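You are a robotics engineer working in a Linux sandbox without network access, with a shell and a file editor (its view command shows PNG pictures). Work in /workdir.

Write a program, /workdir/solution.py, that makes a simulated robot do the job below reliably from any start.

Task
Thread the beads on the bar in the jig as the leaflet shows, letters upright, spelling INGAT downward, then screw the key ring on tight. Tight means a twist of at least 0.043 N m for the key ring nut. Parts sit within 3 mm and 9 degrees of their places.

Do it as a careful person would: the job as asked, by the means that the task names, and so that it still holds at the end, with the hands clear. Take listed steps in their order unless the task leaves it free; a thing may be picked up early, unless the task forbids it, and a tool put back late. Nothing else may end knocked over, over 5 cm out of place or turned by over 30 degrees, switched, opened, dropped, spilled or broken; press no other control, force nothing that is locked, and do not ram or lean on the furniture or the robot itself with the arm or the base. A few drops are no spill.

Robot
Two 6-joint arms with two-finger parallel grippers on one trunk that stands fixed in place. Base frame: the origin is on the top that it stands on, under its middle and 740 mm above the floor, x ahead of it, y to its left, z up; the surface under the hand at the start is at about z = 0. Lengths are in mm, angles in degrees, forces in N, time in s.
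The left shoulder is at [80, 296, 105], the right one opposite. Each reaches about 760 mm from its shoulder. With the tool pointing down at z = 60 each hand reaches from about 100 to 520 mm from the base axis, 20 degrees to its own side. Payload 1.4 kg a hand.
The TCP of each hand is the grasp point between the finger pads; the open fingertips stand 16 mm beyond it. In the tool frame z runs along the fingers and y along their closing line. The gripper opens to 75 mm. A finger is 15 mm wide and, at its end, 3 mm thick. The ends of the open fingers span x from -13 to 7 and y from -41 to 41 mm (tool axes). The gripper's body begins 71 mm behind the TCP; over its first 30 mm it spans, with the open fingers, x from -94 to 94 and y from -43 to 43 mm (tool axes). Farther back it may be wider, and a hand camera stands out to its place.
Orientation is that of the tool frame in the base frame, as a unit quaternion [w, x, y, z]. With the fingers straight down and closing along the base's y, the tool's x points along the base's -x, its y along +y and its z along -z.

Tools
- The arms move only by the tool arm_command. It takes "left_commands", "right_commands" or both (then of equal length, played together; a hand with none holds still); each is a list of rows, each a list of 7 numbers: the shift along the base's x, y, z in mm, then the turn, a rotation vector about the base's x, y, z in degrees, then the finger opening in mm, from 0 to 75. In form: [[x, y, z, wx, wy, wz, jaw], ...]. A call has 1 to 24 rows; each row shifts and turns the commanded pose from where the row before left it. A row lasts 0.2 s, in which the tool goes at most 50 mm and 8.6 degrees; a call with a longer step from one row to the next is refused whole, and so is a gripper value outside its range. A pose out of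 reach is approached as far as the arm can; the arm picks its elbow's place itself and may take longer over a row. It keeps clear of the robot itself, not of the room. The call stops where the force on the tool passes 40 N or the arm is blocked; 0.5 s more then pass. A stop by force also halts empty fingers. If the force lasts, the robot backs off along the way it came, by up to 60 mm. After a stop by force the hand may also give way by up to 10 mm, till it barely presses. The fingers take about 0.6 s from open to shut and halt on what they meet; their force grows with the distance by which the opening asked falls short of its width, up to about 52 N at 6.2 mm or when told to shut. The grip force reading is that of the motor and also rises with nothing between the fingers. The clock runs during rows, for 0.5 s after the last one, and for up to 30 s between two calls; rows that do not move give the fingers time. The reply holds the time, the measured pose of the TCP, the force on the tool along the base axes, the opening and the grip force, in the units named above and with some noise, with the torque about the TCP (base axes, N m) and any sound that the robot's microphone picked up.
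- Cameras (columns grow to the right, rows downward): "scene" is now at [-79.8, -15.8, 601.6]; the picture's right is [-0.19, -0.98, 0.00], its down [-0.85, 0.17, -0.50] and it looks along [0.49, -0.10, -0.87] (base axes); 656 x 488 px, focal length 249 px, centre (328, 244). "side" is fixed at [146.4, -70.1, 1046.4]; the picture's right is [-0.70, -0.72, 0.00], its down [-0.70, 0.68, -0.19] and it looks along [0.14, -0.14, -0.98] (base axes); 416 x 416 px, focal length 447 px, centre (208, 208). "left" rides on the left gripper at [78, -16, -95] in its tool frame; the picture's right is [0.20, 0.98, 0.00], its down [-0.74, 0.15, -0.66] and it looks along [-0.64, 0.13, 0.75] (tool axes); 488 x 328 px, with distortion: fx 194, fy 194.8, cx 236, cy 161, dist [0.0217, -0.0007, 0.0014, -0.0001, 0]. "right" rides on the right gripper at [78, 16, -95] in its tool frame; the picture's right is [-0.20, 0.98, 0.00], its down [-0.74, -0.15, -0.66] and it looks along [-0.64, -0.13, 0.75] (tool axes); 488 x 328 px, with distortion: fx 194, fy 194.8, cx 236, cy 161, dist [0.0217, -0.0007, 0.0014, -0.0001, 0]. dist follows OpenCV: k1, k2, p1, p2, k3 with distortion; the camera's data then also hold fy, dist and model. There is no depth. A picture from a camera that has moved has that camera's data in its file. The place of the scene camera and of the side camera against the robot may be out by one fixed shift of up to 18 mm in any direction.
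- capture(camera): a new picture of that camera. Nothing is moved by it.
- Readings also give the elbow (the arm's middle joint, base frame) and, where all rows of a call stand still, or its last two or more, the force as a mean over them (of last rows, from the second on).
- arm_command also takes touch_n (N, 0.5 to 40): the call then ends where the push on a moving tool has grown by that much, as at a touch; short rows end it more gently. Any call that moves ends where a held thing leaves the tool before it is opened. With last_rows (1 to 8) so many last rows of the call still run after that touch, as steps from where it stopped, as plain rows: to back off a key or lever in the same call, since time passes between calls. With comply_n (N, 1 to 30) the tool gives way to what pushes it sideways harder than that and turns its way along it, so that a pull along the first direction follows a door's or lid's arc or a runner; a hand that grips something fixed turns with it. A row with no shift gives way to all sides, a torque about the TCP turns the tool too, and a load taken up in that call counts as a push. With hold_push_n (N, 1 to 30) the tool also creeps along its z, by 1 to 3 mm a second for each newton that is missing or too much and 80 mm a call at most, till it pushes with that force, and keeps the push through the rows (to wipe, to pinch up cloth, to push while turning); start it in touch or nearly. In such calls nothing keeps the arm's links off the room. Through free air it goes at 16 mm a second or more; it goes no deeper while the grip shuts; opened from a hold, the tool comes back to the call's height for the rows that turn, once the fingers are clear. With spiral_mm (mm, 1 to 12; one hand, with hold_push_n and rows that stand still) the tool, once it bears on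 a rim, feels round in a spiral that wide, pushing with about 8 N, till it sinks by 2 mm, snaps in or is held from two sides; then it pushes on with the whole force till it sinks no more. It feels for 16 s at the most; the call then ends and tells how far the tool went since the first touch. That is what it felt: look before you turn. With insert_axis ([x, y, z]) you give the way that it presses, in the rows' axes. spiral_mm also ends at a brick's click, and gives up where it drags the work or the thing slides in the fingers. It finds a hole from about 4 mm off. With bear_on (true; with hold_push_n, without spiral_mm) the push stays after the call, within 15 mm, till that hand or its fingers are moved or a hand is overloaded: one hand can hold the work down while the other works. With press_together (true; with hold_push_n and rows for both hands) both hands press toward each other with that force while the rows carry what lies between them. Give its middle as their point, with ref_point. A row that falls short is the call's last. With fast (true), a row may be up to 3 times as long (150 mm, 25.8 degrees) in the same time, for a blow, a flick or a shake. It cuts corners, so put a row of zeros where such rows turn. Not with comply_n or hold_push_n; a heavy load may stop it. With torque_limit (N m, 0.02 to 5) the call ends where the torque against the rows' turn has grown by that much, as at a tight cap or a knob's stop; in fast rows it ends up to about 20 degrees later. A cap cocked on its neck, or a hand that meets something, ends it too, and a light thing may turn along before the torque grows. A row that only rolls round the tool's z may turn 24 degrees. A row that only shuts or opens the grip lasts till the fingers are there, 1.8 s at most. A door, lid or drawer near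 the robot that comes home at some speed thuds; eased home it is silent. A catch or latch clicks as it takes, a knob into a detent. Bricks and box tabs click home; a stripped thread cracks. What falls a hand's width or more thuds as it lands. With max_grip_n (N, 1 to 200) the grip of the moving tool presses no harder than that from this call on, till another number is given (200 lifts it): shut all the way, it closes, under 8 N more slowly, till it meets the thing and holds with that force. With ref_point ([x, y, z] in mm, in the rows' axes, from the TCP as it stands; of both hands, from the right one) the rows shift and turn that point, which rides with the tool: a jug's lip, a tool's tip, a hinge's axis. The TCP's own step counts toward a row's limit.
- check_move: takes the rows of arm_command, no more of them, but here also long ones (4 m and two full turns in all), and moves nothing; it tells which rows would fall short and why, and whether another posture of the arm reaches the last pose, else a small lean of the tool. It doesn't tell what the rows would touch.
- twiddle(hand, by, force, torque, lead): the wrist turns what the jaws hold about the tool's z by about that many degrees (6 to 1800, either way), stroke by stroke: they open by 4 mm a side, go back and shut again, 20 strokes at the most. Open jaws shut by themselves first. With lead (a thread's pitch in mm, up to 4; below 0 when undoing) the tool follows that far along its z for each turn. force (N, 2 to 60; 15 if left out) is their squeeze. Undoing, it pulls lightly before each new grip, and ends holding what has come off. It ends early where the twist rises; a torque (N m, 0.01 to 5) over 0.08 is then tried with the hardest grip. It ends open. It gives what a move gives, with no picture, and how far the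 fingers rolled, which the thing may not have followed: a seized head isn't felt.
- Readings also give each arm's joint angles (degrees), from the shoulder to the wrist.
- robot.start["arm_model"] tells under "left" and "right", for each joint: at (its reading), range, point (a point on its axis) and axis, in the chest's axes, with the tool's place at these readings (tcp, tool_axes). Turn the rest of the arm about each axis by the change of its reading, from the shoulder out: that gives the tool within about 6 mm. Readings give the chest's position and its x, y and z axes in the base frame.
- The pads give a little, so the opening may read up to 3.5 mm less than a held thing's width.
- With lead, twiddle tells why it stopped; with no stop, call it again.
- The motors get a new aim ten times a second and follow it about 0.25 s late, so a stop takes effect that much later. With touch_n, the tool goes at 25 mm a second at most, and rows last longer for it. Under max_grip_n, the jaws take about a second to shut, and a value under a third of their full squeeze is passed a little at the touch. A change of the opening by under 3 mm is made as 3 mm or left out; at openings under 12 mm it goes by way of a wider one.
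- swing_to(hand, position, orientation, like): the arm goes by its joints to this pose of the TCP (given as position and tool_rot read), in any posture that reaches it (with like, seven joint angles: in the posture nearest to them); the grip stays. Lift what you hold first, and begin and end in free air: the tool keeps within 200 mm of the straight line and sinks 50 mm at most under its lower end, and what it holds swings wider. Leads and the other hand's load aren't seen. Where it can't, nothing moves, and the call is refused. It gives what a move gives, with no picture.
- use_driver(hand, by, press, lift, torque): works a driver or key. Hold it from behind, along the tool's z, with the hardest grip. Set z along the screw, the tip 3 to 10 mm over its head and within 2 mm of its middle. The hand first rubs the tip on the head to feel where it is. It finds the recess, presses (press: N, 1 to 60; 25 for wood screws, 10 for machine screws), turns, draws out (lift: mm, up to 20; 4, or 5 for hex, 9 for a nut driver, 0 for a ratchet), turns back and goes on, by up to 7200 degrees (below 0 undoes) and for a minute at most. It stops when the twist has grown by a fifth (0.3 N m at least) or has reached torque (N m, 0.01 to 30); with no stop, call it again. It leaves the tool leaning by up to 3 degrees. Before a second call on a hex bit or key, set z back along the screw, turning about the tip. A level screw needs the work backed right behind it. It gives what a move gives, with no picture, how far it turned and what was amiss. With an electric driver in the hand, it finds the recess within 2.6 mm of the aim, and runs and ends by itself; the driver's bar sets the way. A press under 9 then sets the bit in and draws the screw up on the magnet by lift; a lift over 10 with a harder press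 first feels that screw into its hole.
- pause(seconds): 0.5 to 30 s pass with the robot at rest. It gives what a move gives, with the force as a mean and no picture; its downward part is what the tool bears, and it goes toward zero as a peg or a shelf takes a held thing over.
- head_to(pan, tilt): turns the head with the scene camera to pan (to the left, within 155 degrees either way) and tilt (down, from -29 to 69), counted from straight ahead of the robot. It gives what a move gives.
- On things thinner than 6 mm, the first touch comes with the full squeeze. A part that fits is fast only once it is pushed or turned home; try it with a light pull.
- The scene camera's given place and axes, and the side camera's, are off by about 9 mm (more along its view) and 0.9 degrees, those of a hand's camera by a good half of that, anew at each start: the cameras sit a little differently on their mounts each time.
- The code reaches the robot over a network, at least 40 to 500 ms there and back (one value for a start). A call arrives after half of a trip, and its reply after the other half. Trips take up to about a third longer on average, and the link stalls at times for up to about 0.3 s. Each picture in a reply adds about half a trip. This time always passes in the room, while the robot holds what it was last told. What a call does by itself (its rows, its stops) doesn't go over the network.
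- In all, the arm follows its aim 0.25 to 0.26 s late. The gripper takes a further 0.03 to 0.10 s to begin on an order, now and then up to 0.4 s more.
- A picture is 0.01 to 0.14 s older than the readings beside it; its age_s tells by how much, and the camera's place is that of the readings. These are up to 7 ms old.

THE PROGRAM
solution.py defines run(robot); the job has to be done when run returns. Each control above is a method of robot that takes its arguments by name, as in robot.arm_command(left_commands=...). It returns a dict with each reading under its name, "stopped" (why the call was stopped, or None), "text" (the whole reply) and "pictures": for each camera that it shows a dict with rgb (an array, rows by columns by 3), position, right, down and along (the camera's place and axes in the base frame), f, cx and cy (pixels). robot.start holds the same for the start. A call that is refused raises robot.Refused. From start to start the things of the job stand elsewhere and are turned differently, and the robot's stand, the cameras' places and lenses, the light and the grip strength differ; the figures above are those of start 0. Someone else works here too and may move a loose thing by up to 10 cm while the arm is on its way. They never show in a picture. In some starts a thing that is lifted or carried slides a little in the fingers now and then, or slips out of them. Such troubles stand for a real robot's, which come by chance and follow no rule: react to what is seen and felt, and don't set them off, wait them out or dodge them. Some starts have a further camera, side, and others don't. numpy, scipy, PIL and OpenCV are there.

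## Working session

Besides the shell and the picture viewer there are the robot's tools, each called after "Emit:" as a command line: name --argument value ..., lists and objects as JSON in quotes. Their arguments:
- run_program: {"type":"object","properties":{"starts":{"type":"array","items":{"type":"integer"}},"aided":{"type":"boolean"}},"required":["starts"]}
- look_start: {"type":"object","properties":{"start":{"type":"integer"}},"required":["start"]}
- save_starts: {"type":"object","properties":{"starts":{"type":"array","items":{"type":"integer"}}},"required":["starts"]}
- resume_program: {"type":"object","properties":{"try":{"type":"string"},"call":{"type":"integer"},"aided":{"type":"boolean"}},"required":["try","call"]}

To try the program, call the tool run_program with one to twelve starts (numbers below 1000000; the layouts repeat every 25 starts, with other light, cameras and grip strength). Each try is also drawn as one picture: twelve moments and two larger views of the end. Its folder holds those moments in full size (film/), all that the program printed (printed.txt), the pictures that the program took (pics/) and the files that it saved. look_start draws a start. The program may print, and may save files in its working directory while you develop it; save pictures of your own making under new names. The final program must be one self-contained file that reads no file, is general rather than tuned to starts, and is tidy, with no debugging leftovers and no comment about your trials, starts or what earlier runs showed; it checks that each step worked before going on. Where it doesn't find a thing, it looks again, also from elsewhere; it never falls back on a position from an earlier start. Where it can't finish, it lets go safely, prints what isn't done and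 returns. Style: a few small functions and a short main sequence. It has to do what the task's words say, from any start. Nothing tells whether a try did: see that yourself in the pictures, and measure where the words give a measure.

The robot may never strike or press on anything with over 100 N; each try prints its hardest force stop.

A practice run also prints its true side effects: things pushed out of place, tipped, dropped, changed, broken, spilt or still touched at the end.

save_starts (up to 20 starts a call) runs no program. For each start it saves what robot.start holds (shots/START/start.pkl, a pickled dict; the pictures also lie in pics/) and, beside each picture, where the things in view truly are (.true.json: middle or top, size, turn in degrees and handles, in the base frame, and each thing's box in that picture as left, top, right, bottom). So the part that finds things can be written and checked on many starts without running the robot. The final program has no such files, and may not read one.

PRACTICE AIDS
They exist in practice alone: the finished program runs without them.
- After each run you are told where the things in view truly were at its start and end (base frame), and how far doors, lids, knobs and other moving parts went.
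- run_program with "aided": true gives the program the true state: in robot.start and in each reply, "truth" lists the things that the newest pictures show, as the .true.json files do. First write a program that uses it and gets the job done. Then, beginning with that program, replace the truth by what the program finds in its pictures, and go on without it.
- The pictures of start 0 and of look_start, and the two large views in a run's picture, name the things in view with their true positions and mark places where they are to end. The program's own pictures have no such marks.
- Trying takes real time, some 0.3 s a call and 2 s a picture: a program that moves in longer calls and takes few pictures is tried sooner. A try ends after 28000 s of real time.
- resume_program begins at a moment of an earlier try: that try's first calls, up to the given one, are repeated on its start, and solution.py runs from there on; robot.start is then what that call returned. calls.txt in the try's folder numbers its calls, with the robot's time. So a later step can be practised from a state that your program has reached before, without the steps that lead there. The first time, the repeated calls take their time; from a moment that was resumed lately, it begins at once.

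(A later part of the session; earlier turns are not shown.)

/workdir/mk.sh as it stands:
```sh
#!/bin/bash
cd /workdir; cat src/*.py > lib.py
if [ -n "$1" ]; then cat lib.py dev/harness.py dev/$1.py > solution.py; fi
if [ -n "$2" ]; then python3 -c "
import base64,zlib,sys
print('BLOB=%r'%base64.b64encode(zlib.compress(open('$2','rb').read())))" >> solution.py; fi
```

```bash
cd /workdir; sed -n 1040,1600p lib.py
```

```text
        for one in self.arms:
            yield apply(arm.base() @ one.foot, block(ARM_FOOT[:2] + 8, 15))
            yield apply(arm.base() @ one.foot, block([40, 40], 130))

    def look(self, arm):
        """A picture by an arm's camera, with its colours, and with where bare board and table show."""
        view = arm.look()
        view.clutter = np.any([view.hidden] + [view.covered(thing) for thing in self.clutter(arm)], 0)
        view.jig = view.covered(block(JIG_HALF + 1, JIG_TOP + 1) + [*BAR, 0])
        view.board = view.covered(block(BOARD_HALF - 1, BOARD_TOP)[1::2]) & ~view.clutter & ~view.jig
        view.table = ~view.covered(block(BOARD_HALF + 1, BOARD_TOP)) & ~view.clutter & ~view.jig
        red, green, blue = np.moveaxis(cv2.GaussianBlur(np.log(view.rgb + 5), (0, 0), 0.6), -1, 0)
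        tint = red - green + 1j * (blue - green)
        if view.fixed:
            arm.balance = np.median(tint[view.board].real) + 1j * np.median(tint[view.board].imag)
        view.tint = (tint - arm.balance).astype(np.complex64)
        ratios = [view.tint / one + 1e-6 for one in TINTS.values()]
        unlike = [abs(np.angle(ratio)) + 0.3 * abs(np.log(abs(ratio))) for ratio in ratios]
        view.colours = np.uint8(np.argmin(unlike, 0))
        return view

    def look_at(self, arm, spot, far, aside=None, slant=0):
        self.travel(arm, self.viewpoint(arm, np.asarray(spot, float), far, aside, slant))
        return self.look(arm)


# ---------------------------------------------------------------- finding the parts

SURVEY = [(0, -20), (-70, -60), (-220, -60), (-220, 60), (-70, 60), (70, 60), (220, 60), (220, -60), (70, -60)]
FOLDED = [-25, 110, 80, 0, 0]
SEEN, CLEAR, SURE = 0.7, 1.2, 1.5


def calibrate(bench, arm):
    """Looks all over the board, so that the arm learns its errors; gives the views."""
    arm.jaw, views = 75.0, []
    for count, spot in enumerate(SURVEY * 3):
        with suppress(Trouble):
            views.append(bench.look_at(arm, [*spot, 0], 230 if arm.fixes else 300))
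            if count + 1 >= len(SURVEY) and len(arm.fixes) > 3:
                arm.tips = find_fingertips(arm.brightest)
                arm.calibrate()
                return [view for view in views + [bench.look(arm)] if view.fixed]
    raise Trouble("the %s hand's camera does not find the board's grid" % arm.side)


def recognise(bench, part, view, place):
    """How well a part shows near a place in a view, and its pose there. Of pale parts, the likelier wins."""
    def match(one):
        sighted = sighting(view, one, place)
        found = fit(one, place, [sighted], bench.dice)
        return support(one, found, sighted), found

    shows, found = match(part)
    if part.colour not in TINTS and SEEN < shows < 2:
        rivals = [one for one in bench.parts[bench.threaded:] if one.colour not in TINTS and one is not part]
        shows *= all(match(one)[0] < max(shows, SURE) for one in rivals)
    return shows, found


def locate(bench, part, views):
    """Sets a part's pose if it shows in one of the views."""
    spots = sorted((blob for view in views for blob in blobs(view, part)), key=lambda blob: -blob[0])
    best = SEEN
    for _, place, view in spots[:8]:
        shows, found = recognise(bench, part, view, place)
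        if shows > best:
            best, part.sightings = shows, []
            part.put(found)
        if best > SURE:
            break
    return best > SEEN


def leave_leaflet(bench, arm):
    """Draws a hand that stands close beside the leaflet out sideways, so that it cannot hook its edge."""
    centres, radii = arm.balls(arm.q, arm.jaw)
    if (bench.leaflet_gap(centres) - radii).min() < 0:
        outward = X * np.sign((arm.tool() - bench.leaflet)[0, 3])
        arm.glide(shifted(arm.tool(), 90 * outward + 30 * Z))


def fold(bench, arm):
    """Folds an arm up, turned as far outward as the wall allows."""
    for pan in (50, 0, -20):
        folded = np.r_[pan * np.sign(arm.foot[1, 3]), FOLDED]
        if abs(arm.q - folded).max() < 6:
            return
        with suppress(Trouble):
            if bench.clearance(arm, folded, 75) > 30:
                return bench.travel(arm, folded)


def get_ready(bench, arm):
    """Folds the other arm away; the first time, calibrates this one and notes where the parts lie."""
    fold(bench, bench.other(arm))
    if arm.tips is None:
        views = calibrate(bench, arm)
        for part in bench.parts[bench.threaded:]:
            locate(bench, part, views)


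def examine(bench, part, view):
    """Fits a part's pose to a new view, and to the last ones unless it has moved; tells how well it shows."""
    shows, found = recognise(bench, part, view, part.pose[:3, 3])
    if shows < SEEN:
        return 0
    sighted = sighting(view, part, found[:3, 3])
    still = norm((found - part.pose)[:3, 3]) < 4 or support(part, part.pose, sighted) > 0.3 * shows
    part.sightings = (part.sightings[-3:] if still else []) + [sighted]
    part.put(fit(part, (found + part.pose)[:3, 3] / 2, part.sightings, bench.dice) if part.sightings[1:] else found)
    return shows


def is_gone(part, view):
    return part.pose is None or evidence(part, part.pose[None], sighting(view, part, part.pose[:3, 3]))[0, 0] < -0.25


def note_others(bench, part, view):
    """Looks for those other parts that are no longer where they were, or cannot be since this one lies there."""
    for other in bench.parts[bench.threaded + 1:]:
        if is_gone(other, view):
            locate(bench, other, [view])
        if other.pose is not None and cdist(other.balls()[0], part.balls()[0]).min() < 9:
            other.pose = None


def inspect(bench, arm, part):
    """Looks closely at a part from two sides, following it if it lies elsewhere; tells how well it shows."""
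    part.sightings, best = [], 0
    for aside in (-45, 45, 0, -70, 70):
        view = bench.look_at(arm, part.pose[:3, 3], 150, aside, 18 if part.shape == "cube" else 0)
        shows = examine(bench, part, view)
        best = max(best, shows)
        if shows and part.sightings[1:]:
            note_others(bench, part, view)
            break
        if not shows and not locate(bench, part, [view]) and aside >= 0 and not part.sightings:
            break
    return best if part.sightings else 0


def find(bench, arm, part):
    """Gets a close look at a part; where it is not, searches in ever wider circles.

    A faint likeness is accepted only after all places were searched for a clear one.
    """
    last = np.zeros(3) if part.pose is None else part.pose[:3, 3] * [1, 1, 0]
    spots = sorted(lattice(span(-360, 360, 120), [-170, -60, 50, 130], [0]), key=lambda spot: norm(spot - last))
    for need, spot in itertools.product((CLEAR, SEEN), [last] + spots):
        with suppress(Trouble):
            if part.pose is not None and inspect(bench, arm, part) > need:
                return
        part.pose = None
        with suppress(Trouble):
            locate(bench, part, [bench.look_at(arm, spot, 250)])
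    raise Trouble("the %s is not to be found" % part.name)


# ---------------------------------------------------------------- planning

Plan = namedtuple("Plan", "ease grasp jaw end threads", defaults=[-np.inf, None, None, None, False])
NEXT_PITCHES = ([15, 20, 25], [-45, 55], [-135, 140])
HOVER = 40 * Z
FINGER_END = lattice([-6, 7], [-15, 15], [16.5])
SPARE, EASY = 13, 2


def raised(part, grasps):
    """Grasps of a part where it lies, moved up as far as the fingertips need to clear the ground."""
    tips = apply(part.pose @ grasps, FINGER_END)
    lack = (ground(part.pose[:3, 3]) + 1.5 - tips[..., 2]).max(-1)
    return inv(part.pose) @ shifted(part.pose @ grasps, np.outer(np.maximum(lack, 0), Z))


def reach_ease(bench, arm, part, tools, jaw):
    """How easily an arm comes down to poses with its fingers around a part."""
    ease = np.full(tools.shape[:-2], -99.0)
    for rise in (0, 0.5, 1):
        some = (tools[..., 2, 2] < -0.4) & (abs(tools[..., 2, 1]) < 0.6) & ((ease > 0) | (rise == 0))
        if some.any():
            now = bench.ease(arm, shifted(tools[some], rise * HOVER), jaw, part)
            ease[some] = np.minimum(now, ease[some]) if rise else now
    for failed in bench.failed_grasps:
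        ease -= 4 * (norm((tools - failed) * [40, 40, 40, 1], axis=(-2, -1)) < 25)
    return ease - 20 * abs(tools[..., 2, 1])


def plan_threading(bench, arm, part):
    """The best way to take an upright part to the bar's tip."""
    if part.pose[2, 2] < 0.999 or arm is not bench.arms[0]:
        return Plan()
    jaw = part.width + SPARE
    grasps = raised(part, part.grasps(span(20, 25, 5) if part.shape == "nut" else span(10, 35, 5)))
    taking = reach_ease(bench, arm, part, part.pose @ grasps, jaw)
    step = {"cube": 90, "flower": 60}.get(part.shape, 30)
    ends = pose(spin(Z, np.arange(0, 360, step)), [*BAR, BAR_TOP + 7])
    tools = ends[:, None] @ grasps
    giving = np.minimum(*(bench.ease(arm, shifted(tools, rise * Z), jaw, "bar") for rise in (22, -7)))
    ease = np.minimum(taking, giving)
    end, grasp = np.unravel_index((ease - 9 * abs(grasps[:, 2, 0])).argmax(), ease.shape)
    return Plan(ease[end, grasp], grasps[grasp], jaw, ends[end], True)


def free_spots(bench, arm, part):
    """Roomy places on the board, near to the arm that threads and within this arm's reach."""
    spots = lattice(span(-240, 240, 20), span(-85, 85, 17), [BOARD_TOP + 7])
    far, main = (norm(spots[:, :2] - one.stand[:2, 3], axis=1) for one in (arm, bench.arms[0]))
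    room = np.minimum(bench.gaps(spots, arm, part), norm(spots[:, :2] - BAR, axis=1) - 50)
    worth = np.minimum(room, 45) - 0.1 * abs(main - 320) - 0.2 * np.maximum(far - 400, 0)
    return spots[np.argsort(worth + bench.dice.normal(0, 4, len(spots)))[-14:]]


def plan_setting_down(bench, arm, part, grasps, taking, jaw, flips):
    """The best move to a pose on the board that is at most so many flips from upright."""
    picked, pitch = lattice(np.flatnonzero(taking > EASY * (taking > EASY).any()), span(-40, 45, 5)).T
    if not len(picked):
        return Plan()
    grasps, taking = grasps[picked.astype(int)], taking[picked.astype(int)]
    rests, tipping = part.resting(facing(0 * pitch, pitch) @ inv(grasps))
    chance = 8.0 ** -part.flips(rests) * ((tipping < 16) & (part.flips(rests) <= flips)) + 1e-9
    tries = bench.dice.choice(len(pitch), 1500, p=chance / chance.sum())
    places = bench.dice.choice(free_spots(bench, arm, part), len(tries))
    heading = arm.heading(places) + bench.dice.uniform(-115, 115, len(tries))
    grasps, tipping = grasps[tries], tipping[tries]
    ends = shifted(part.grounded(facing(heading, pitch[tries], places) @ inv(grasps)), 0.7 * Z)
    ease = np.minimum(taking[tries], reach_ease(bench, arm, part, ends @ grasps, jaw))
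    rests, worth = part.resting(ends)[0], ease - 200
    for count, pitches in enumerate(NEXT_PITCHES):
        some = np.flatnonzero((part.flips(rests) == count) & (ease > 0))
        some = some[np.argsort(0.2 * tipping[some] - ease[some])[:40]]
        if len(some):
            tools = rests[some, None] @ part.grasps(np.union1d(pitches, np.add(pitches, 180 * part.reversible)))
            then = reach_ease(bench, bench.arms[0], part, tools, part.width + SPARE).max(1)
            worth[some] = (ease[some] + then - 0.2 * tipping[some] - 30 * count
                           - 70 * (np.minimum(ease[some], then - 1) < EASY))
    best = worth.argmax()
    return Plan(ease[best], grasps[best], jaw, ends[best])


def plan_moving(bench, arm, part):
    """The best way to take a part by its sides and set it down nearer to upright."""
    jaw = part.width + SPARE
    grasps = part.grasps(span(-175, 180, 5))
    tools = part.pose @ grasps
    grasps = raised(part, grasps[(abs(tools[:, 2, 1]) < 0.35) & (tools[:, 2, 2] < -0.4)])
    grasps = np.vstack([grasps, inv(part.pose) @ shifted(part.pose @ grasps, 2 * Z)])
    taking = reach_ease(bench, arm, part, part.pose @ grasps, jaw) - np.repeat([0, 3], len(grasps) // 2)
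    return plan_setting_down(bench, arm, part, grasps, taking, jaw, part.flips(part.pose))


def plan_pinching(bench, arm, part):
    """The best way to pinch a part that is hard to get at from any side, and move it to more room."""
    pitch, aside, higher = lattice(span(-40, 45, 5), [-4, 0, 4], [0, 3]).T
    best = (-np.inf,)
    for heading in range(0, 360, 10):
        along, across = spin(Z, heading).T[:2]
        points = part.hull @ part.pose[:3, :3].T
        reach = points[abs(points @ along) < 8] @ across
        middle = part.pose[:3, 3] + across * (reach.max() + reach.min()) / 2
        tools = facing(heading + 0 * pitch, pitch, middle + np.outer(aside, along) + np.outer(higher, Z))
        jaw = np.ptp(reach) + SPARE - 4
        taking = reach_ease(bench, arm, part, tools, jaw) - abs(aside) / 4 - higher / 3
        askew = 1 - abs(across @ part.pose[:3, :3]).max()
        if taking.max() - 5 * askew > best[0] and (part.shape != "nut" or askew < 0.02):
            best = taking.max() - 5 * askew, inv(part.pose) @ tools, taking, jaw
    return plan_setting_down(bench, arm, part, *best[1:], 2) if best[1:] else Plan()


def best_plan(bench, arm, part):
    """The most direct plan that is easy enough, or else the easiest."""
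    plans = []
    for planner in (plan_threading, plan_moving, plan_pinching):
        plans.append(planner(bench, arm, part))
        if plans[-1].ease > EASY:
            break
    plan = max(plans, key=lambda plan: plan.ease)
    if plan.ease <= 0:
        raise Trouble("there is no way to take the " + part.name)
    return plan


# ---------------------------------------------------------------- handling

AROUND, OVER_TIP, ON_BAR = np.array([[1.2, 1.2, 1.2, 2.5, 2.5, 4], [0.6, 0.6, 1.5, 3, 3, 5], [1, 1, 1.5, 3, 3, 5]])
TRIES_AT_TIP = 1.3 * np.array([0 * X, X, -X, Y, -Y])


def approach(bench, arm, part, plan):
    """Brings the open fingers down over a part; tells whether the plan still suits what shows from there."""
    planned, arm.jaw = part.pose, plan.jaw
    bench.travel(arm, arm.joints(shifted(planned @ plan.grasp, HOVER)))
    for rise in (8, None):
        view = bench.look(arm)
        if not examine(bench, part, view) and is_gone(part, view):
            raise Trouble("the %s has moved" % part.name)
        if part.shape == "round":
            part.put(part.pose @ pose(spin(Z, turn_of(inv(part.pose) @ planned)[2])))
        if norm(change(planned, part.pose) / np.repeat([6, 14], 3)) > 1:
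            arm.glide(shifted(planned @ plan.grasp, HOVER))
            return False
        if rise:
            arm.glide(shifted(part.pose @ plan.grasp, rise * Z))
    return True


def take(bench, arm, part, plan):
    """Grips the part between the fingers and lifts it."""
    if arm.settle(part.pose @ plan.grasp, AROUND) > 2.5:
        raise Trouble("the fingers do not get around the " + part.name)
    opening = arm.grip(0)
    if not arm.holds() or plan.threads and abs(opening + 0.6 - part.width) > 1.5:
        raise Trouble("the fingers do not close well on the " + part.name)
    bench.look(arm)
    held = inv(arm.tool()) @ part.pose
    held[:3, :3] = turn(np.degrees(np.cross(held[:3, :3] @ plan.grasp[:3, 1], Y))) @ held[:3, :3]
    held[1, 3] = inv(plan.grasp)[1, 3]
    arm.load, arm.held, part.pose, part.sightings = part, held, None, []
    if not arm.glide(shifted(arm.tool(), HOVER)):
        raise Trouble("the %s did not come up" % part.name)


def carry(bench, arm, goal):
    """Takes the part in the fingers to a pose, and gets the hand's bearings there."""
    bench.travel(arm, arm.joints(goal @ inv(arm.held)))
    bench.look(arm)
    if not arm.holds():
        raise Trouble("the %s slipped out" % arm.load.name)


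def release(arm, jaw, rise):
    arm.grip(jaw)
    arm.load = None
    arm.glide(shifted(arm.tool(), rise * Z))


def set_down(bench, arm, plan):
    part = arm.load
    end = shifted(part.grounded(plan.end @ plan.grasp @ arm.held), 0.5 * Z)
    carry(bench, arm, shifted(end, HOVER))
    arm.glide(shifted(end, 6 * Z) @ inv(arm.held))
    bench.look(arm)
    arm.settle(end, np.array([4, 4, 1, 3, 3, 6]), arm.held, tries=3)
    part.put(part.resting(arm.tool() @ arm.held)[0])
    release(arm, plan.jaw, HOVER[2])


def slip_over_tip(arm, end, depths):
    """Lowers the part in the fingers on the bar's tip; tells whether it sinks so deep."""
    bottom = arm.held @ pose(at=-7 * Z)
    arm.settle(shifted(end, -4.5 * Z), OVER_TIP, bottom)
    for depth in depths:
        goal = shifted(end, -(7 + depth) * Z)
        if arm.settle(goal, ON_BAR, bottom, tries=3) > 9 or (arm.tool() @ bottom - goal)[2, 3] > 2.2:
            return False
    return True


def thread(bench, arm, plan):
    """Slips the part in the fingers over the bar's tip, feeling for its hole, and lets it go."""
    part = arm.load
    carry(bench, arm, shifted(plan.end, 16 * Z))
    for offset in TRIES_AT_TIP @ spin(Z, -arm.heading(BAR)):
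        arm.glide(shifted(plan.end, offset + 8 * Z) @ inv(arm.held))
        bench.look(arm)
        if slip_over_tip(arm, shifted(plan.end, offset), [4] if part.shape == "nut" else [4, 10]):
            part.put(arm.tool() @ arm.held)
            return release(arm, plan.jaw, 38)
        if not arm.holds():
            break
    raise Trouble("the %s does not go on the bar" % part.name)


def free_hand(bench, arm):
    """After a mishap, puts down what a hand holds and takes it up out of the way."""
    part = arm.load
    for rise in (25, 0, 0):
        with suppress(Trouble):
            if part and arm.holds():
                arm.glide(shifted(arm.tool(), rise * Z))
                grasps, jaw = inv(arm.held)[None], arm.opening + SPARE
                return set_down(bench, arm, plan_setting_down(bench, arm, part, grasps, np.array([8.0]), jaw, 2))
    if arm.load:
        part.put(part.resting(arm.tool() @ arm.held)[0])
    with suppress(Trouble):
        release(arm, max(arm.jaw, 30), 25)


def pick_up(bench, arm, part):
    """Gets a part into the fingers; gives the plan by which it is held."""
    for _ in range(3):
        plan = best_plan(bench, arm, part)
        tool = part.pose @ plan.grasp
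        try:
            if approach(bench, arm, part, plan):
                take(bench, arm, part, plan)
                return plan
        except Trouble:
            bench.failed_grasps.append(tool)
            raise
    raise Trouble("the %s does not lie still" % part.name)


def choose_arm(bench, part, mishaps):
    """The arm that threads; but after each two mishaps the other one, unless it stands too far off."""
    arm, helper = bench.arms
    place = np.zeros(2) if part.pose is None else part.pose[:2, 3]
    return helper if mishaps % 3 == 2 and norm(place - helper.stand[:2, 3]) < 600 else arm


def bring_to_bar(bench, part):
    """Works on a part, setting it upright if need be, till it has left the fingers over the bar's tip."""
    mishaps = 0
    for _ in range(16):
        arm = choose_arm(bench, part, mishaps)
        try:
            get_ready(bench, arm)
            find(bench, arm, part)
            plan = pick_up(bench, arm, part)
            (thread if plan.threads else set_down)(bench, arm, plan)
            mishaps = 0
        except Trouble as trouble:
            print("Trying again: %s." % trouble)
            mishaps += 1
            free_hand(bench, arm)
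        if part.pose is None and mishaps > 3:
            break
        if part.pose is not None and norm(part.pose[:2, 3] - BAR) < 10:
            return
    raise Trouble("the %s does not get to the bar" % part.name)


def is_on_bar(bench, arm, bead):
    """Tells whether a bead shows in its place on the bar; from then on it counts as part of the stack."""
    place = np.array([*BAR, FOOT_TOP + BEAD * (bench.threaded + 0.5)])
    poses = pose(spin(Z, span(0, 85, 5))[:, None], place + np.outer(span(-3, 3, 1), Z)).reshape(-1, 4, 4)
    bead.pose = None
    for aside in (0, 50, -50):
        with suppress(Trouble):
            view = bench.look_at(arm, place, 150, aside)
            view.board, view.clutter = ~view.hidden, view.hidden
            sighted = sighting(view, bead, place)
            if support(bead, poses[evidence(bead, poses, sighted).sum(0).argmax()], sighted) > SEEN:
                return True
    return False


# ---------------------------------------------------------------- screwing

THREAD_PITCH, NUT_JAW, NUT_GRIP, TIGHT = 0.7, 38, 40, 0.13
NUT_ON_TIP, NUT_HOME = BAR_TOP + 3, BAR_TOP - 1


def around_nut(arm, angles, height, pitch=6):
    return facing(arm.heading(BAR) + angles, pitch + 0 * angles, [*BAR, height])


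def angle_of(arm, frame):
    """How far the tool or the nut is turned at the bar, from the arm's own direction."""
    return (np.degrees(np.arctan2(-frame[0, 1], frame[1, 1])) - arm.heading(BAR) + 180) % 360 - 180


def turn_hand(arm, angle, height, **options):
    """Turns the hand about the bar. The first row turns too, since a torque limit goes by its direction."""
    arm.send(arm.joints(around_nut(arm, span(angle_of(arm, arm.tool()), angle, 6.5)[1:], height)), **options)


def regrip(bench, arm, angle, height):
    """Grips the nut anew at an angle; tells whether it is between the fingers."""
    arm.grip(NUT_JAW)
    turn_hand(arm, angle, height + 0.5)
    bench.look(arm)
    arm.settle(around_nut(arm, angle, height) @ pose(at=HOLD), ON_BAR, pose(at=HOLD), tries=6)
    return arm.grip(0, NUT_GRIP) > 10


def tighten(bench, arm, ring):
    """Turns the nut clockwise till it resists, and does so again in a new grip. False if it is missing.

    Each grip follows the ring's angle, since the ring has to stay flat between the fingers.
    Before the nut is all the way down, it has to resist more often to count as tight.
    """
    height, resisted = NUT_ON_TIP, 0
    for _ in range(30):
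        start, end = (ring + 22, ring - 18) if resisted else (min((ring + 70) % 180 - 70, 100), -85)
        if not regrip(bench, arm, start, height):
            return False
        turn_hand(arm, end, height, torque_limit=TIGHT)
        resists = "torque" in (arm.stopped or "") or arm.twist > 2 * TIGHT
        ring, resisted = angle_of(arm, arm.tool()), (resisted + 1) * resists
        if resisted > (1 if height < NUT_HOME + 1 else 4):
            return True
        height = max(height - THREAD_PITCH * (start - ring) / 360, NUT_HOME)
    raise Trouble("the key ring does not get tight")


def screw_on(bench, arm, nut):
    """Takes the hand to the nut on the bar's tip, tightens it and draws back; tells whether it was there."""
    nut.pose[:3, 3] = *BAR, NUT_ON_TIP
    above, arm.jaw = around_nut(arm, 0.0, NUT_ON_TIP + 45, 28), NUT_JAW
    bench.travel(arm, arm.joints(above))
    arm.glide(around_nut(arm, 0.0, NUT_ON_TIP))
    try:
        return tighten(bench, arm, angle_of(arm, nut.pose))
    finally:
        arm.grip(NUT_JAW)
        turn_hand(arm, 0, NUT_ON_TIP)
        arm.glide(above)


# ---------------------------------------------------------------- the job

def mount(bench, part):
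    """Gets a bead on the bar, or the key ring on its tip and tight."""
    for _ in range(5):
        bring_to_bar(bench, part)
        if (screw_on if part.shape == "nut" else is_on_bar)(bench, bench.arms[0], part):
            bench.threaded += 1
            return
    raise Trouble("the %s does not stay on the bar" % part.name)


def run(robot):
    try:
        bench = Bench(robot)
    except Trouble as trouble:
        print("Nothing is done: %s." % trouble)
        return
    try:
        for arm in bench.arms:
            leave_leaflet(bench, arm)
        get_ready(bench, bench.arms[0])
        for part in bench.parts[:len(CHARM)]:
            mount(bench, part)
        print("The beads are on the bar and the key ring is tight.")
    except Exception as trouble:
        missing = ", ".join(part.name for part in bench.parts[bench.threaded:len(CHARM)])
        print("Not done (%s). Still to be put on: %s." % (trouble, missing))
    for arm in bench.arms:
        if arm.load:
            free_hand(bench, arm)
        fold(bench, arm)
```

```bash
cd /workdir; export OMP_NUM_THREADS=1; ./mk.sh; cp lib.py solution.py; python3 lint.py; python3 t41.py 047 | tail -30; cat t41.py
```

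```text
once: []
attrs never read set()
undefined {'trouble'}
1582 lines; >120: [] >110: 18
blank runs []
flower 6 mean [ -5.2  -8.5  -8.2 -11.5] std [13.3 12.4 12.5 12.2] |end+3|>9: 3
(-10, -10, -9, -12, 'red', '047_start153')
(-16, -25, -25, -28, 'red', '047_start155')
(18, 10, 10, 7, 'red', '047_start170')
(-23, -22, -22, -25, 'red', '047_start173')
cubes 30 mean [ 0.3 -1.  -0.9 -4.2] std [0.8 6.5 6.4 6.5] |end+3|>9: 1
(-1, -7, -7, -11, 'blue', '047_start155')
(0, -35, -34, -38, 'blue', '047_start173')
from an import *
import glob,collections
S=collections.defaultdict(list)
for d in sorted(glob.glob('runs/0*')):
    if d[5:8]<sys.argv[1] or not os.path.exists(d+'/log.pkl'): continue
    R=Run(d[5:]);n=len(R.log)-1
    for c in R.calls:
        if c[2]=='slip_over_tip' and c[6]:
            k=[x for x in c[5] if isinstance(x,dict)][0]['load'].split()[0];m=60 if k=='red' else 90
            if k in('white','key'): continue
            f=lambda i:round((R.true(i,k)['yaw']+m/2)%m-m/2)
            pre=[x[3] for x in R.calls if x[2]=='screw_on']
            if pre: S[k=='red'].append((f(c[0]),f(c[0]+4),f(pre[0]),f(n),k,d[5:]))
for k,v in S.items():
    a=np.array([x[:4] for x in v]);print('flower' if k else 'cubes',len(v),'mean',a.mean(0),'std',a.std(0),'|end+3|>9:',(abs(a[:,3]+3)>9).sum())
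    print(*[x for x in v if abs(x[3]+3)>6],sep='\n')
```

Emit:
run_program --starts '[200,201,202,203,204,205]'

```text
start 200: the program ran to its end; ended at 1159 s after 465 calls; force stops 0; side effects: none; picture: runs/048_start200/film.png
truly, at the start (base frame, mm): red flower bead middle [401.0, -309.0, 15.0], turned -172.0 degrees; purple letter bead middle [253.0, -38.0, 15.0], turned 131.0 degrees; blue letter bead middle [463.0, -197.0, 15.0], turned 58.0 degrees; green letter bead middle [202.0, -274.0, 7.0], turned 47.0 degrees; yellow letter bead middle [513.0, -246.0, 15.0], turned 58.0 degrees; pink letter bead middle [358.0, -171.0, 15.0], turned 133.0 degrees; white round bead middle [72.0, -70.0, 8.0], turned -133.0 degrees; key ring nut middle [459.0, -478.0, 15.0], turned 126.0 degrees; charm bar middle [318.0, -240.0, 76.0], turned -45.0 degrees; teal letter bead middle [477.0, -308.0, 15.0], turned -55.0 degrees; bead board middle [332.0, -226.0, 15.0], turned -45.0 degrees; orange letter bead middle [301.0, -124.0, 15.0], turned -48.0 degrees; bead charm leaflet middle [556.0, -69.0, 133.0], turned -42.0 degrees
truly, at the end (base frame, mm): red flower bead middle [319.0, -241.0, 42.0], turned -138.0 degrees; purple letter bead middle [319.0, -241.0, 56.0], turned 131.0 degrees; blue letter bead middle [318.0, -240.0, 70.0], turned 40.0 degrees; green letter bead middle [318.0, -241.0, 84.0], turned 40.0 degrees; yellow letter bead middle [318.0, -241.0, 98.0], turned 40.0 degrees; pink letter bead middle [318.0, -241.0, 112.0], turned 131.0 degrees; white round bead middle [318.0, -241.0, 126.0], turned 157.0 degrees; key ring nut middle [318.0, -240.0, 154.0], turned 10.0 degrees; charm bar middle [318.0, -240.0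, 76.0], turned -48.0 degrees; bead board middle [332.0, -226.0, 15.0], turned -45.0 degrees; orange letter bead middle [301.0, -124.0, 15.0], turned -48.0 degrees; teal letter bead middle [477.0, -308.0, 15.0], turned -55.0 degrees
The beads are on the bar and the key ring is tight.

start 201: the program ran to its end; ended at 4270 s after 1495 calls; force stops 0; side effects: none; picture: runs/048_start201/film.png
truly, at the start (base frame, mm): red flower bead middle [195.0, 40.0, 15.0], turned 168.0 degrees; purple letter bead middle [359.0, 19.0, 15.0], turned 51.0 degrees; blue letter bead middle [108.0, -47.0, 15.0], turned 106.0 degrees; green letter bead middle [336.0, 88.0, 15.0], turned 99.0 degrees; yellow letter bead middle [367.0, 152.0, 15.0], turned -144.0 degrees; pink letter bead middle [547.0, 149.0, 15.0], turned -63.0 degrees; white round bead middle [227.0, 163.0, 8.0], turned 75.0 degrees; key ring nut middle [306.0, 200.0, 15.0], turned -169.0 degrees; orange letter bead middle [407.0, 88.0, 15.0], turned -138.0 degrees; teal letter bead middle [223.0, -88.0, 15.0], turned -145.0 degrees; charm bar middle [290.0, 71.0, 76.0], turned -135.0 degrees; bead board middle [304.0, 57.0, 15.0], turned -135.0 degrees; bead charm leaflet middle [552.0, -88.0, 133.0], turned -131.0 degrees
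truly, at the end (base frame, mm): red flower bead middle [290.0, 70.0, 42.0], turned 164.0 degrees; purple letter bead middle [290.0, 71.0, 56.0], turned 130.0 degrees; blue letter bead middle [289.0, 71.0, 70.0], turned 130.0 degrees; green letter bead middle [289.0, 71.0, 84.0], turned 130.0 degrees; yellow letter bead middle [290.0, 71.0, 98.0], turned 132.0 degrees; pink letter bead middle [290.0, 71.0, 112.0], turned -49.0 degrees; white round bead middle [290.0, 71.0, 126.0], turned -15.0 degrees; key ring nut middle [290.0, 71.0, 154.0], turned -46.0 degrees; teal letter bead middle [223.0, -88.0, 15.0], turned -145.0 degrees; bead board middle [304.0, 57.0, 15.0], turned -135.0 degrees; orange letter bead middle [407.0, 88.0, 15.0], turned -138.0 degrees
Trying again: the left arm was stopped: stopped in row 9 (left hand): the held thing left the tool; the commanded pose is now the measured one.
Trying again: there is no way to take the green bead.
Trying again: the green bead does not lie still.
Trying again: the green bead does not lie still.
Trying again: the green bead has moved.
Trying again: the left arm was stopped: stopped in row 9 (left hand): the held thing left the tool; the commanded pose is now the measured one.
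The beads are on the bar and the key ring is tight.

start 202: the program ran to its end; ended at 1435 s after 542 calls; force stops 0; side effects: none; picture: runs/048_start202/film.png
truly, at the start (base frame, mm): red flower bead middle [518.0, -192.0, 15.0], turned 28.0 degrees; purple letter bead middle [147.0, 10.0, 7.0], turned 127.0 degrees; blue letter bead middle [507.0, -466.0, 7.0], turned -138.0 degrees; green letter bead middle [420.0, -161.0, 15.0], turned 30.0 degrees; yellow letter bead middle [182.0, -49.0, 15.0], turned -58.0 degrees; pink letter bead middle [256.0, -181.0, 15.0], turned 137.0 degrees; white round bead middle [427.0, -385.0, 15.0], turned 114.0 degrees; key ring nut middle [392.0, -292.0, 15.0], turned 166.0 degrees; charm bar middle [354.0, -205.0, 76.0], turned -45.0 degrees; teal letter bead middle [513.0, -272.0, 15.0], turned -55.0 degrees; bead board middle [368.0, -191.0, 15.0], turned -45.0 degrees; orange letter bead middle [336.0, -88.0, 15.0], turned -48.0 degrees; bead charm leaflet middle [565.0, -32.0, 133.0], turned -45.0 degrees
truly, at the end (base frame, mm): red flower bead middle [353.0, -205.0, 42.0], turned 12.0 degrees; purple letter bead middle [353.0, -205.0, 56.0], turned -141.0 degrees; green letter bead middle [353.0, -205.0, 84.0], turned 131.0 degrees; yellow letter bead middle [353.0, -205.0, 98.0], turned -49.0 degrees; pink letter bead middle [353.0, -205.0, 112.0], turned 131.0 degrees; white round bead middle [353.0, -205.0, 126.0], turned 112.0 degrees; key ring nut middle [354.0, -205.0, 154.0], turned -153.0 degrees; charm bar middle [354.0, -205.0, 76.0], turned -48.0 degrees; bead board middle [368.0, -191.0, 15.0], turned -45.0 degrees; teal letter bead middle [513.0, -272.0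, 15.0], turned -55.0 degrees; orange letter bead middle [336.0, -88.0, 15.0], turned -48.0 degrees
Trying again: the right arm was stopped: stopped in row 8 (right hand): the held thing left the tool; the commanded pose is now the measured one.
The beads are on the bar and the key ring is tight.

start 203: the program ran to its end; ended at 1110 s after 425 calls; force stops 0; side effects: none; picture: runs/048_start203/film.png
truly, at the start (base frame, mm): red flower bead middle [331.0, -55.0, 15.0], turned 2.0 degrees; purple letter bead middle [209.0, 90.0, 15.0], turned -29.0 degrees; blue letter bead middle [375.0, 43.0, 15.0], turned -55.0 degrees; green letter bead middle [353.0, 227.0, 15.0], turned -124.0 degrees; yellow letter bead middle [182.0, -181.0, 15.0], turned 32.0 degrees; pink letter bead middle [491.0, 196.0, 15.0], turned -150.0 degrees; white round bead middle [409.0, 312.0, 15.0], turned 97.0 degrees; key ring nut middle [68.0, -73.0, 15.0], turned -148.0 degrees; orange letter bead middle [407.0, 88.0, 15.0], turned -138.0 degrees; charm bar middle [290.0, 71.0, 76.0], turned -135.0 degrees; teal letter bead middle [223.0, -88.0, 15.0], turned -145.0 degrees; bead board middle [304.0, 57.0, 15.0], turned -135.0 degrees; bead charm leaflet middle [516.0, -124.0, 133.0], turned -131.0 degrees
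truly, at the end (base frame, mm): red flower bead middle [290.0, 71.0, 42.0], turned 17.0 degrees; purple letter bead middle [290.0, 71.0, 56.0], turned 40.0 degrees; blue letter bead middle [290.0, 71.0, 70.0], turned -50.0 degrees; green letter bead middle [290.0, 71.0, 84.0], turned -139.0 degrees; yellow letter bead middle [290.0, 71.0, 98.0], turned 41.0 degrees; pink letter bead middle [290.0, 71.0, 112.0], turned -139.0 degrees; white round bead middle [290.0, 71.0, 126.0], turned 104.0 degrees; key ring nut middle [290.0, 71.0, 154.0], turned -47.0 degrees; teal letter bead middle [223.0, -88.0, 15.0], turned -145.0 degrees; charm bar middle [290.0, 71.0, 76.0], turned -138.0 degrees; bead board middle [304.0, 57.0, 15.0], turned -135.0 degrees; orange letter bead middle [407.0, 88.0, 15.0], turned -138.0 degrees
The beads are on the bar and the key ring is tight.

start 204: the program ran to its end; ended at 1107 s after 417 calls; force stops 0; side effects: none; picture: runs/048_start204/film.png
truly, at the start (base frame, mm): red flower bead middle [267.0, 20.0, 15.0], turned 36.0 degrees; purple letter bead middle [430.0, 30.0, 15.0], turned 105.0 degrees; blue letter bead middle [100.0, 34.0, 7.0], turned 178.0 degrees; green letter bead middle [274.0, 188.0, 15.0], turned -100.0 degrees; yellow letter bead middle [206.0, 30.0, 15.0], turned 56.0 degrees; pink letter bead middle [491.0, 161.0, 15.0], turned -3.0 degrees; white round bead middle [307.0, -10.0, 15.0], turned 114.0 degrees; key ring nut middle [215.0, 125.0, 15.0], turned 164.0 degrees; orange letter bead middle [407.0, 88.0, 15.0], turned -138.0 degrees; charm bar middle [290.0, 71.0, 76.0], turned -135.0 degrees; bead board middle [304.0, 57.0, 15.0], turned -135.0 degrees; teal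 letter bead middle [223.0, -88.0, 15.0], turned -145.0 degrees; bead charm leaflet middle [538.0, -94.0, 133.0], turned -140.0 degrees
truly, at the end (base frame, mm): red flower bead middle [289.0, 70.0, 42.0], turned -82.0 degrees; purple letter bead middle [290.0, 71.0, 56.0], turned 132.0 degrees; blue letter bead middle [289.0, 70.0, 70.0], turned -137.0 degrees; green letter bead middle [290.0, 71.0, 84.0], turned -137.0 degrees; yellow letter bead middle [290.0, 70.0, 98.0], turned 42.0 degrees; pink letter bead middle [290.0, 70.0, 112.0], turned -47.0 degrees; white round bead middle [290.0, 70.0, 126.0], turned 103.0 degrees; key ring nut middle [290.0, 71.0, 154.0], turned 135.0 degrees; charm bar middle [290.0, 71.0, 76.0], turned -138.0 degrees; teal letter bead middle [223.0, -88.0, 15.0], turned -145.0 degrees; bead board middle [304.0, 57.0, 15.0], turned -135.0 degrees; orange letter bead middle [407.0, 88.0, 15.0], turned -138.0 degrees
The beads are on the bar and the key ring is tight.

start 205: the program ran to its end; ended at 1193 s after 488 calls; force stops 0; side effects: none; picture: runs/048_start205/film.png
truly, at the start (base frame, mm): red flower bead middle [491.0, -293.0, 15.0], turned 129.0 degrees; purple letter bead middle [474.0, -112.0, 15.0], turned -35.0 degrees; blue letter bead middle [690.0, -291.0, 9.0], turned -135.0 degrees; green letter bead middle [408.0, -101.0, 15.0], turned 29.0 degrees; yellow letter bead middle [337.0, -10.0, 15.0], turned 98.0 degrees; pink letter bead middle [194.0, -93.0, 15.0], turned -166.0 degrees; white round bead middle [220.0, -21.0, 15.0], turned 141.0 degrees; key ring nut middle [397.0, -278.0, 15.0], turned -170.0 degrees; charm bar middle [389.0, -170.0, 76.0], turned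 -45.0 degrees; bead board middle [403.0, -156.0, 15.0], turned -45.0 degrees; teal letter bead middle [548.0, -237.0, 15.0], turned -55.0 degrees; orange letter bead middle [371.0, -53.0, 15.0], turned -48.0 degrees; bead charm leaflet middle [605.0, 1.0, 133.0], turned -51.0 degrees
truly, at the end (base frame, mm): red flower bead middle [389.0, -170.0, 42.0], turned 131.0 degrees; purple letter bead middle [389.0, -169.0, 56.0], turned 46.0 degrees; blue letter bead middle [389.0, -170.0, 70.0], turned -140.0 degrees; green letter bead middle [389.0, -170.0, 84.0], turned 45.0 degrees; yellow letter bead middle [389.0, -170.0, 98.0], turned 132.0 degrees; pink letter bead middle [389.0, -170.0, 112.0], turned -140.0 degrees; white round bead middle [389.0, -170.0, 126.0], turned 132.0 degrees; key ring nut middle [389.0, -170.0, 154.0], turned -168.0 degrees; charm bar middle [389.0, -170.0, 76.0], turned -48.0 degrees; bead board middle [403.0, -156.0, 15.0], turned -45.0 degrees
The beads are on the bar and the key ring is tight.
```

```bash
cd /workdir; export OMP_NUM_THREADS=1; cat stack.py; python3 stack.py 048_start200:332,-226,-45 048_start201:304,57,-135 048_start202:368,-191,-45 048_start203:304,57,-135 048_start204:304,57,-135 048_start205:403,-156,-45; ls runs/048_start201; ls runs/048_start201/pics | wc -l
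```

```text
# stack.py RUN:x,y,yaw ... (true board middle and turn): rectified side of the stack from late hand pictures
import sys,glob,json
from lib import *
ims=[]
for arg in sys.argv[1:]:
    run,xy=arg.split(':');x,y,yaw=map(float,xy.split(','))
    d=sorted(glob.glob(f'runs/*{run}'))[-1];board=pose(spin(Z,yaw),(x,y,0))
    fs=sorted(glob.glob(d+'/pics/*t.json'),key=lambda f:int(f.split('/')[-1].split('_')[0]))[-36:]
    cands=[]
    for f in fs:
        c=json.load(open(f));c['rgb']=cv2.imread(f[:-4]+'png')[...,::-1];v=View(c);v.pose=inv(board)@v.pose
        px=v.pixels([[*BAR,z] for z in(42,126)])
        if (px<5).any() or (px[:,0]>480).any() or (px[:,1]>190).any(): continue
        v.hidden[170:]=True
        try: fix_on_grid(v,12)
        except Trouble: continue
        for k in range(4):
            R=spin(Z,90*k-3)
            P=(lattice([7],span(-9,9,0.25),span(135,33,0.25))@R.T+[*BAR,0]).reshape(73,-1,3).swapaxes(0,1)
            q=v.pixels(P[[120,120,300],[10,60,10]]);a,b=q[1]-q[0],q[2]-q[0];area=a[0]*b[1]-a[1]*b[0]
            im=np.nan_to_num(v.sample(v.rgb,P));pink=im[70:110,20:50].mean((0,1))
            if pink[0]>1.15*pink[1] and pink[2]>0.95*pink[1]: cands.append((area,f.split('/')[-1][:3],im))
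    cands.sort(key=lambda c:-c[0]);seen=[]
    for area,i,im in cands:
        if all(abs(area/s-1)>0.06 for s in seen) and len(seen)<2:
            seen.append(area);im=np.uint8(np.clip(im*(235/np.percentile(im,97)),0,255))[...,::-1].copy()
            cv2.putText(im,f'{run[-3:]}#{i}',(1,11),0,0.4,(0,0,255));ims.append(np.pad(im,((0,0),(0,4),(0,0))))
cv2.imwrite('tmp/m.png',np.hstack(ims))
calls.txt
film
film.png
pics
printed.txt
solution.py
1010
```

View /workdir/runs/048_start201/film.png

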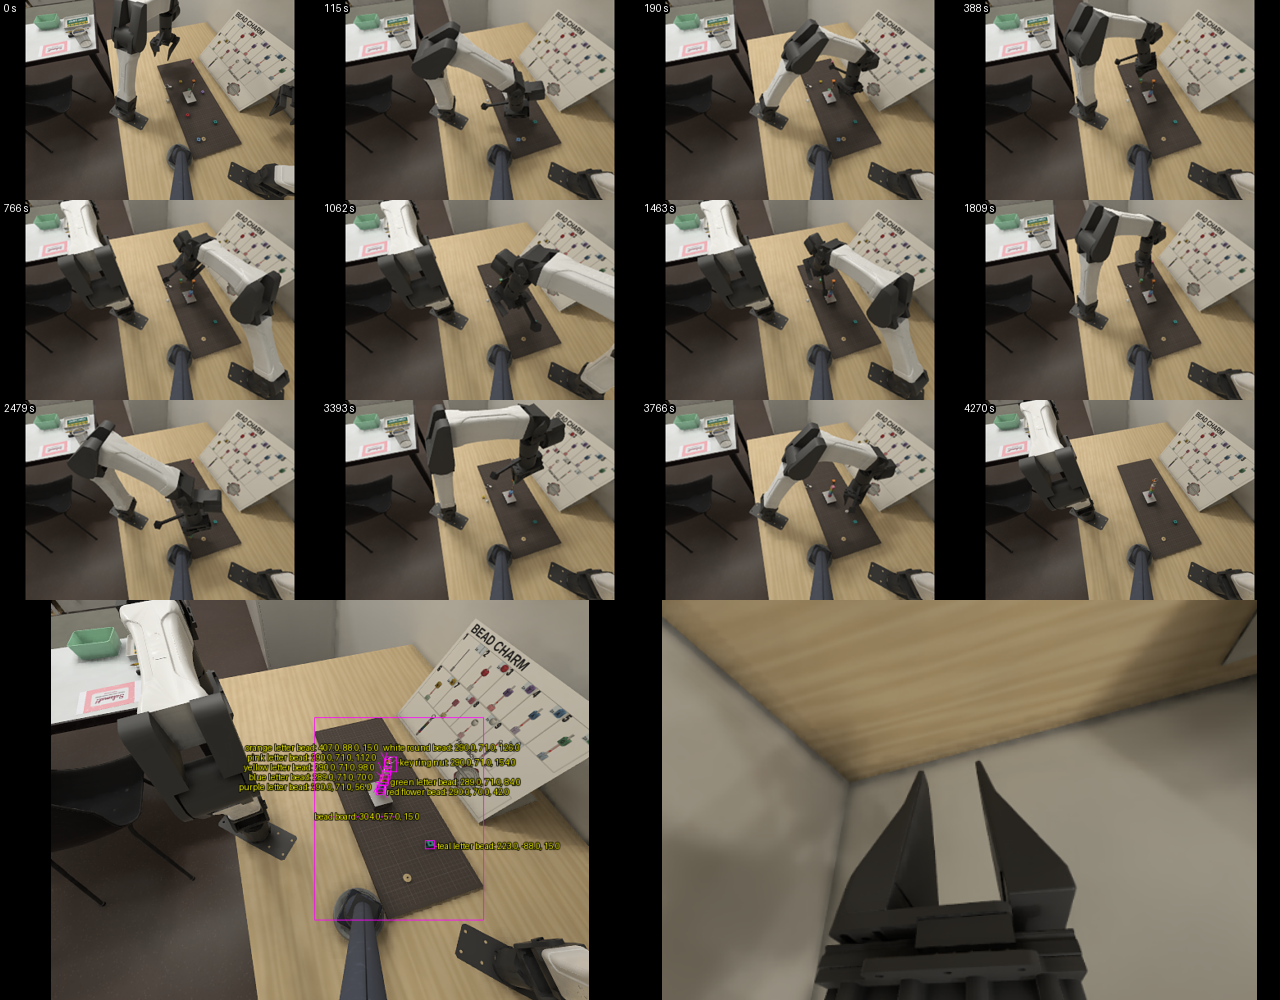

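View /workdir/tmp/m.png

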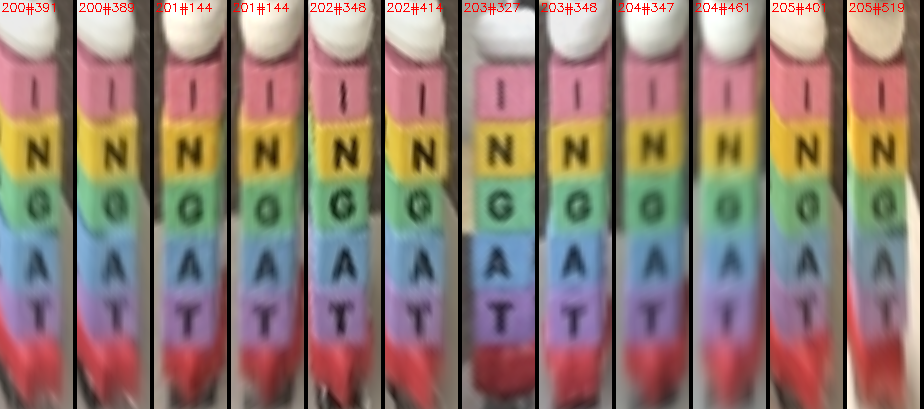

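```bash
cd /workdir; head -c 1500 runs/048_start201/calls.txt; echo; grep -n "left the tool" runs/048_start201/calls.txt | cut -c1-200; cat runs/048_start201/printed.txt; ls runs/048_start201/pics | head
```

```text
1 5.8 s arm_command
2 10.2 s arm_command
3 15.9 s arm_command
4 16.2 s capture
5 22.1 s arm_command
6 24.3 s arm_command
7 24.5 s capture
8 28.6 s arm_command
9 28.8 s capture
10 33.7 s arm_command
11 33.9 s capture
12 37.7 s arm_command
13 38.0 s capture
14 42.0 s arm_command
15 42.2 s capture
16 48.1 s arm_command
17 50.9 s arm_command
18 51.1 s capture
19 55.0 s arm_command
20 55.2 s capture
21 58.9 s arm_command
22 59.1 s capture
23 59.7 s capture
24 91.8 s arm_command
25 92.0 s capture
26 98.3 s arm_command
27 99.2 s arm_command
28 99.5 s capture
29 106.2 s arm_command
30 106.5 s capture
31 110.6 s arm_command
32 110.8 s capture
33 114.8 s arm_command
34 117.2 s arm_command
35 117.5 s capture
36 120.4 s arm_command
37 126.0 s arm_command
38 128.2 s arm_command
39 128.4 s capture
40 130.6 s arm_command
41 130.8 s capture
42 132.8 s arm_command
43 134.5 s arm_command
44 136.3 s arm_command
45 137.6 s arm_command
46 140.2 s arm_command
47 146.2 s arm_command
48 148.7 s arm_command
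49 149.0 s capture
50 155.7 s arm_command
51 160.2 s arm_command
52 160.5 s capture
53 167.0 s arm_command
54 169.0 s arm_command
55 169.2 s capture
56 177.4 s arm_command
57 179.6 s arm_command
58 179.8 s capture
59 185.0 s arm_command
60 185.3 s capture
61 190.2 s arm_command
62 192.4 s arm_command
63 194.1 s arm_command
64 196.3 s arm_command
65 196.6 s capture
66 199.5 s arm_command
67 205.1 s arm_command
68 206.7 s arm_command
69 206.9 s capture
70 209.1 s arm_command
71 209.3 s capture
72 21
Trying again: the left arm was stopped: stopped in row 9 (left hand): the held thing left the tool; the commanded pose is now the measured one.
Trying again: there is no way to take the green bead.
Trying again: the green bead does not lie still.
Trying again: the green bead does not lie still.
Trying again: the green bead has moved.
Trying again: the left arm was stopped: stopped in row 9 (left hand): the held thing left the tool; the commanded pose is now the measured one.
The beads are on the bar and the key ring is tight.
000_left.json
000_left.png
000_right.json
000_right.png
000_scene.json
000_scene.png
000_side.json
000_side.png
006_left.json
006_left.png
```

```bash
cd /workdir; export OMP_NUM_THREADS=1; cat > u1.py <<'E'
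# u1.py RUN lo hi step [colour]: crops around a colour blob in hand pictures of an unaided run
import sys,glob,json
from lib import *
d=sorted(glob.glob(f'runs/*{sys.argv[1]}'))[-1];lo,hi,st=map(int,sys.argv[2:5])
T={int(l.split()[0]):l.split()[1] for l in open(d+'/calls.txt')}
fs=sorted(glob.glob(d+'/pics/*t.png'),key=lambda f:int(f.split('/')[-1].split('_')[0]))
fs=[f for f in fs if lo<=int(f.split('/')[-1].split('_')[0])<=hi][::st]
print(len(fs),[f.split('/')[-1][:-4] for f in fs])
ims=[]
for f in fs[:48]:
    im=cv2.imread(f)[40:240,120:360].copy();n=f.split('/')[-1][:-4]
    cv2.putText(im,n,(2,12),0,0.45,(0,255,255));ims.append(im)
while len(ims)%6: ims.append(ims[0]*0)
cv2.imwrite('tmp/m.png',np.vstack([np.hstack(ims[i:i+6]) for i in range(0,len(ims),6)]))
E
ls runs/048_start201/pics | grep png | sort -n | awk 'NR%25==0' | tr '\n' ' '; awk 'NR%60==0' runs/048_start201/calls.txt | tr '\n' ';'; python3 u1.py 048_start201 130 330 2
```

```text
077_left.png 174_left.png 251_right.png 319_right.png 388_right.png 458_right.png 525_right.png 590_right.png 669_left.png 734_left.png 800_left.png 868_left.png 934_left.png 998_left.png 1057_left.png 1136_left.png 1214_left.png 1301_left.png 1393_left.png 1518_left.png 60 185.3 s capture;120 327.2 s capture;180 499.9 s capture;240 712.2 s arm_command;300 894.2 s capture;360 1082.4 s arm_command;420 1265.0 s arm_command;480 1454.5 s capture;540 1639.0 s capture;600 1818.5 s capture;660 2000.3 s capture;720 2191.6 s capture;780 2362.6 s arm_command;840 2540.0 s arm_command;900 2728.0 s arm_command;960 2886.3 s arm_command;1020 3039.1 s arm_command;1080 3195.2 s arm_command;1140 3355.9 s arm_command;1200 3500.8 s capture;1260 3643.5 s capture;1320 3795.8 s arm_command;1380 3957.4 s arm_command;1440 4125.0 s arm_command;34 ['135_left',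 '141_left', '145_left', '157_left', '162_left', '168_left', '174_left', '179_left', '185_left', '192_left', '204_right', '210_right', '214_right', '218_right', '223_right', '230_right', '235_right', '241_right', '247_right', '253_right', '258_right', '264_right', '269_right', '275_right', '280_right', '285_right', '292_right', '297_right', '302_right', '308_right', '313_right', '319_right', '324_right', '329_right']
```

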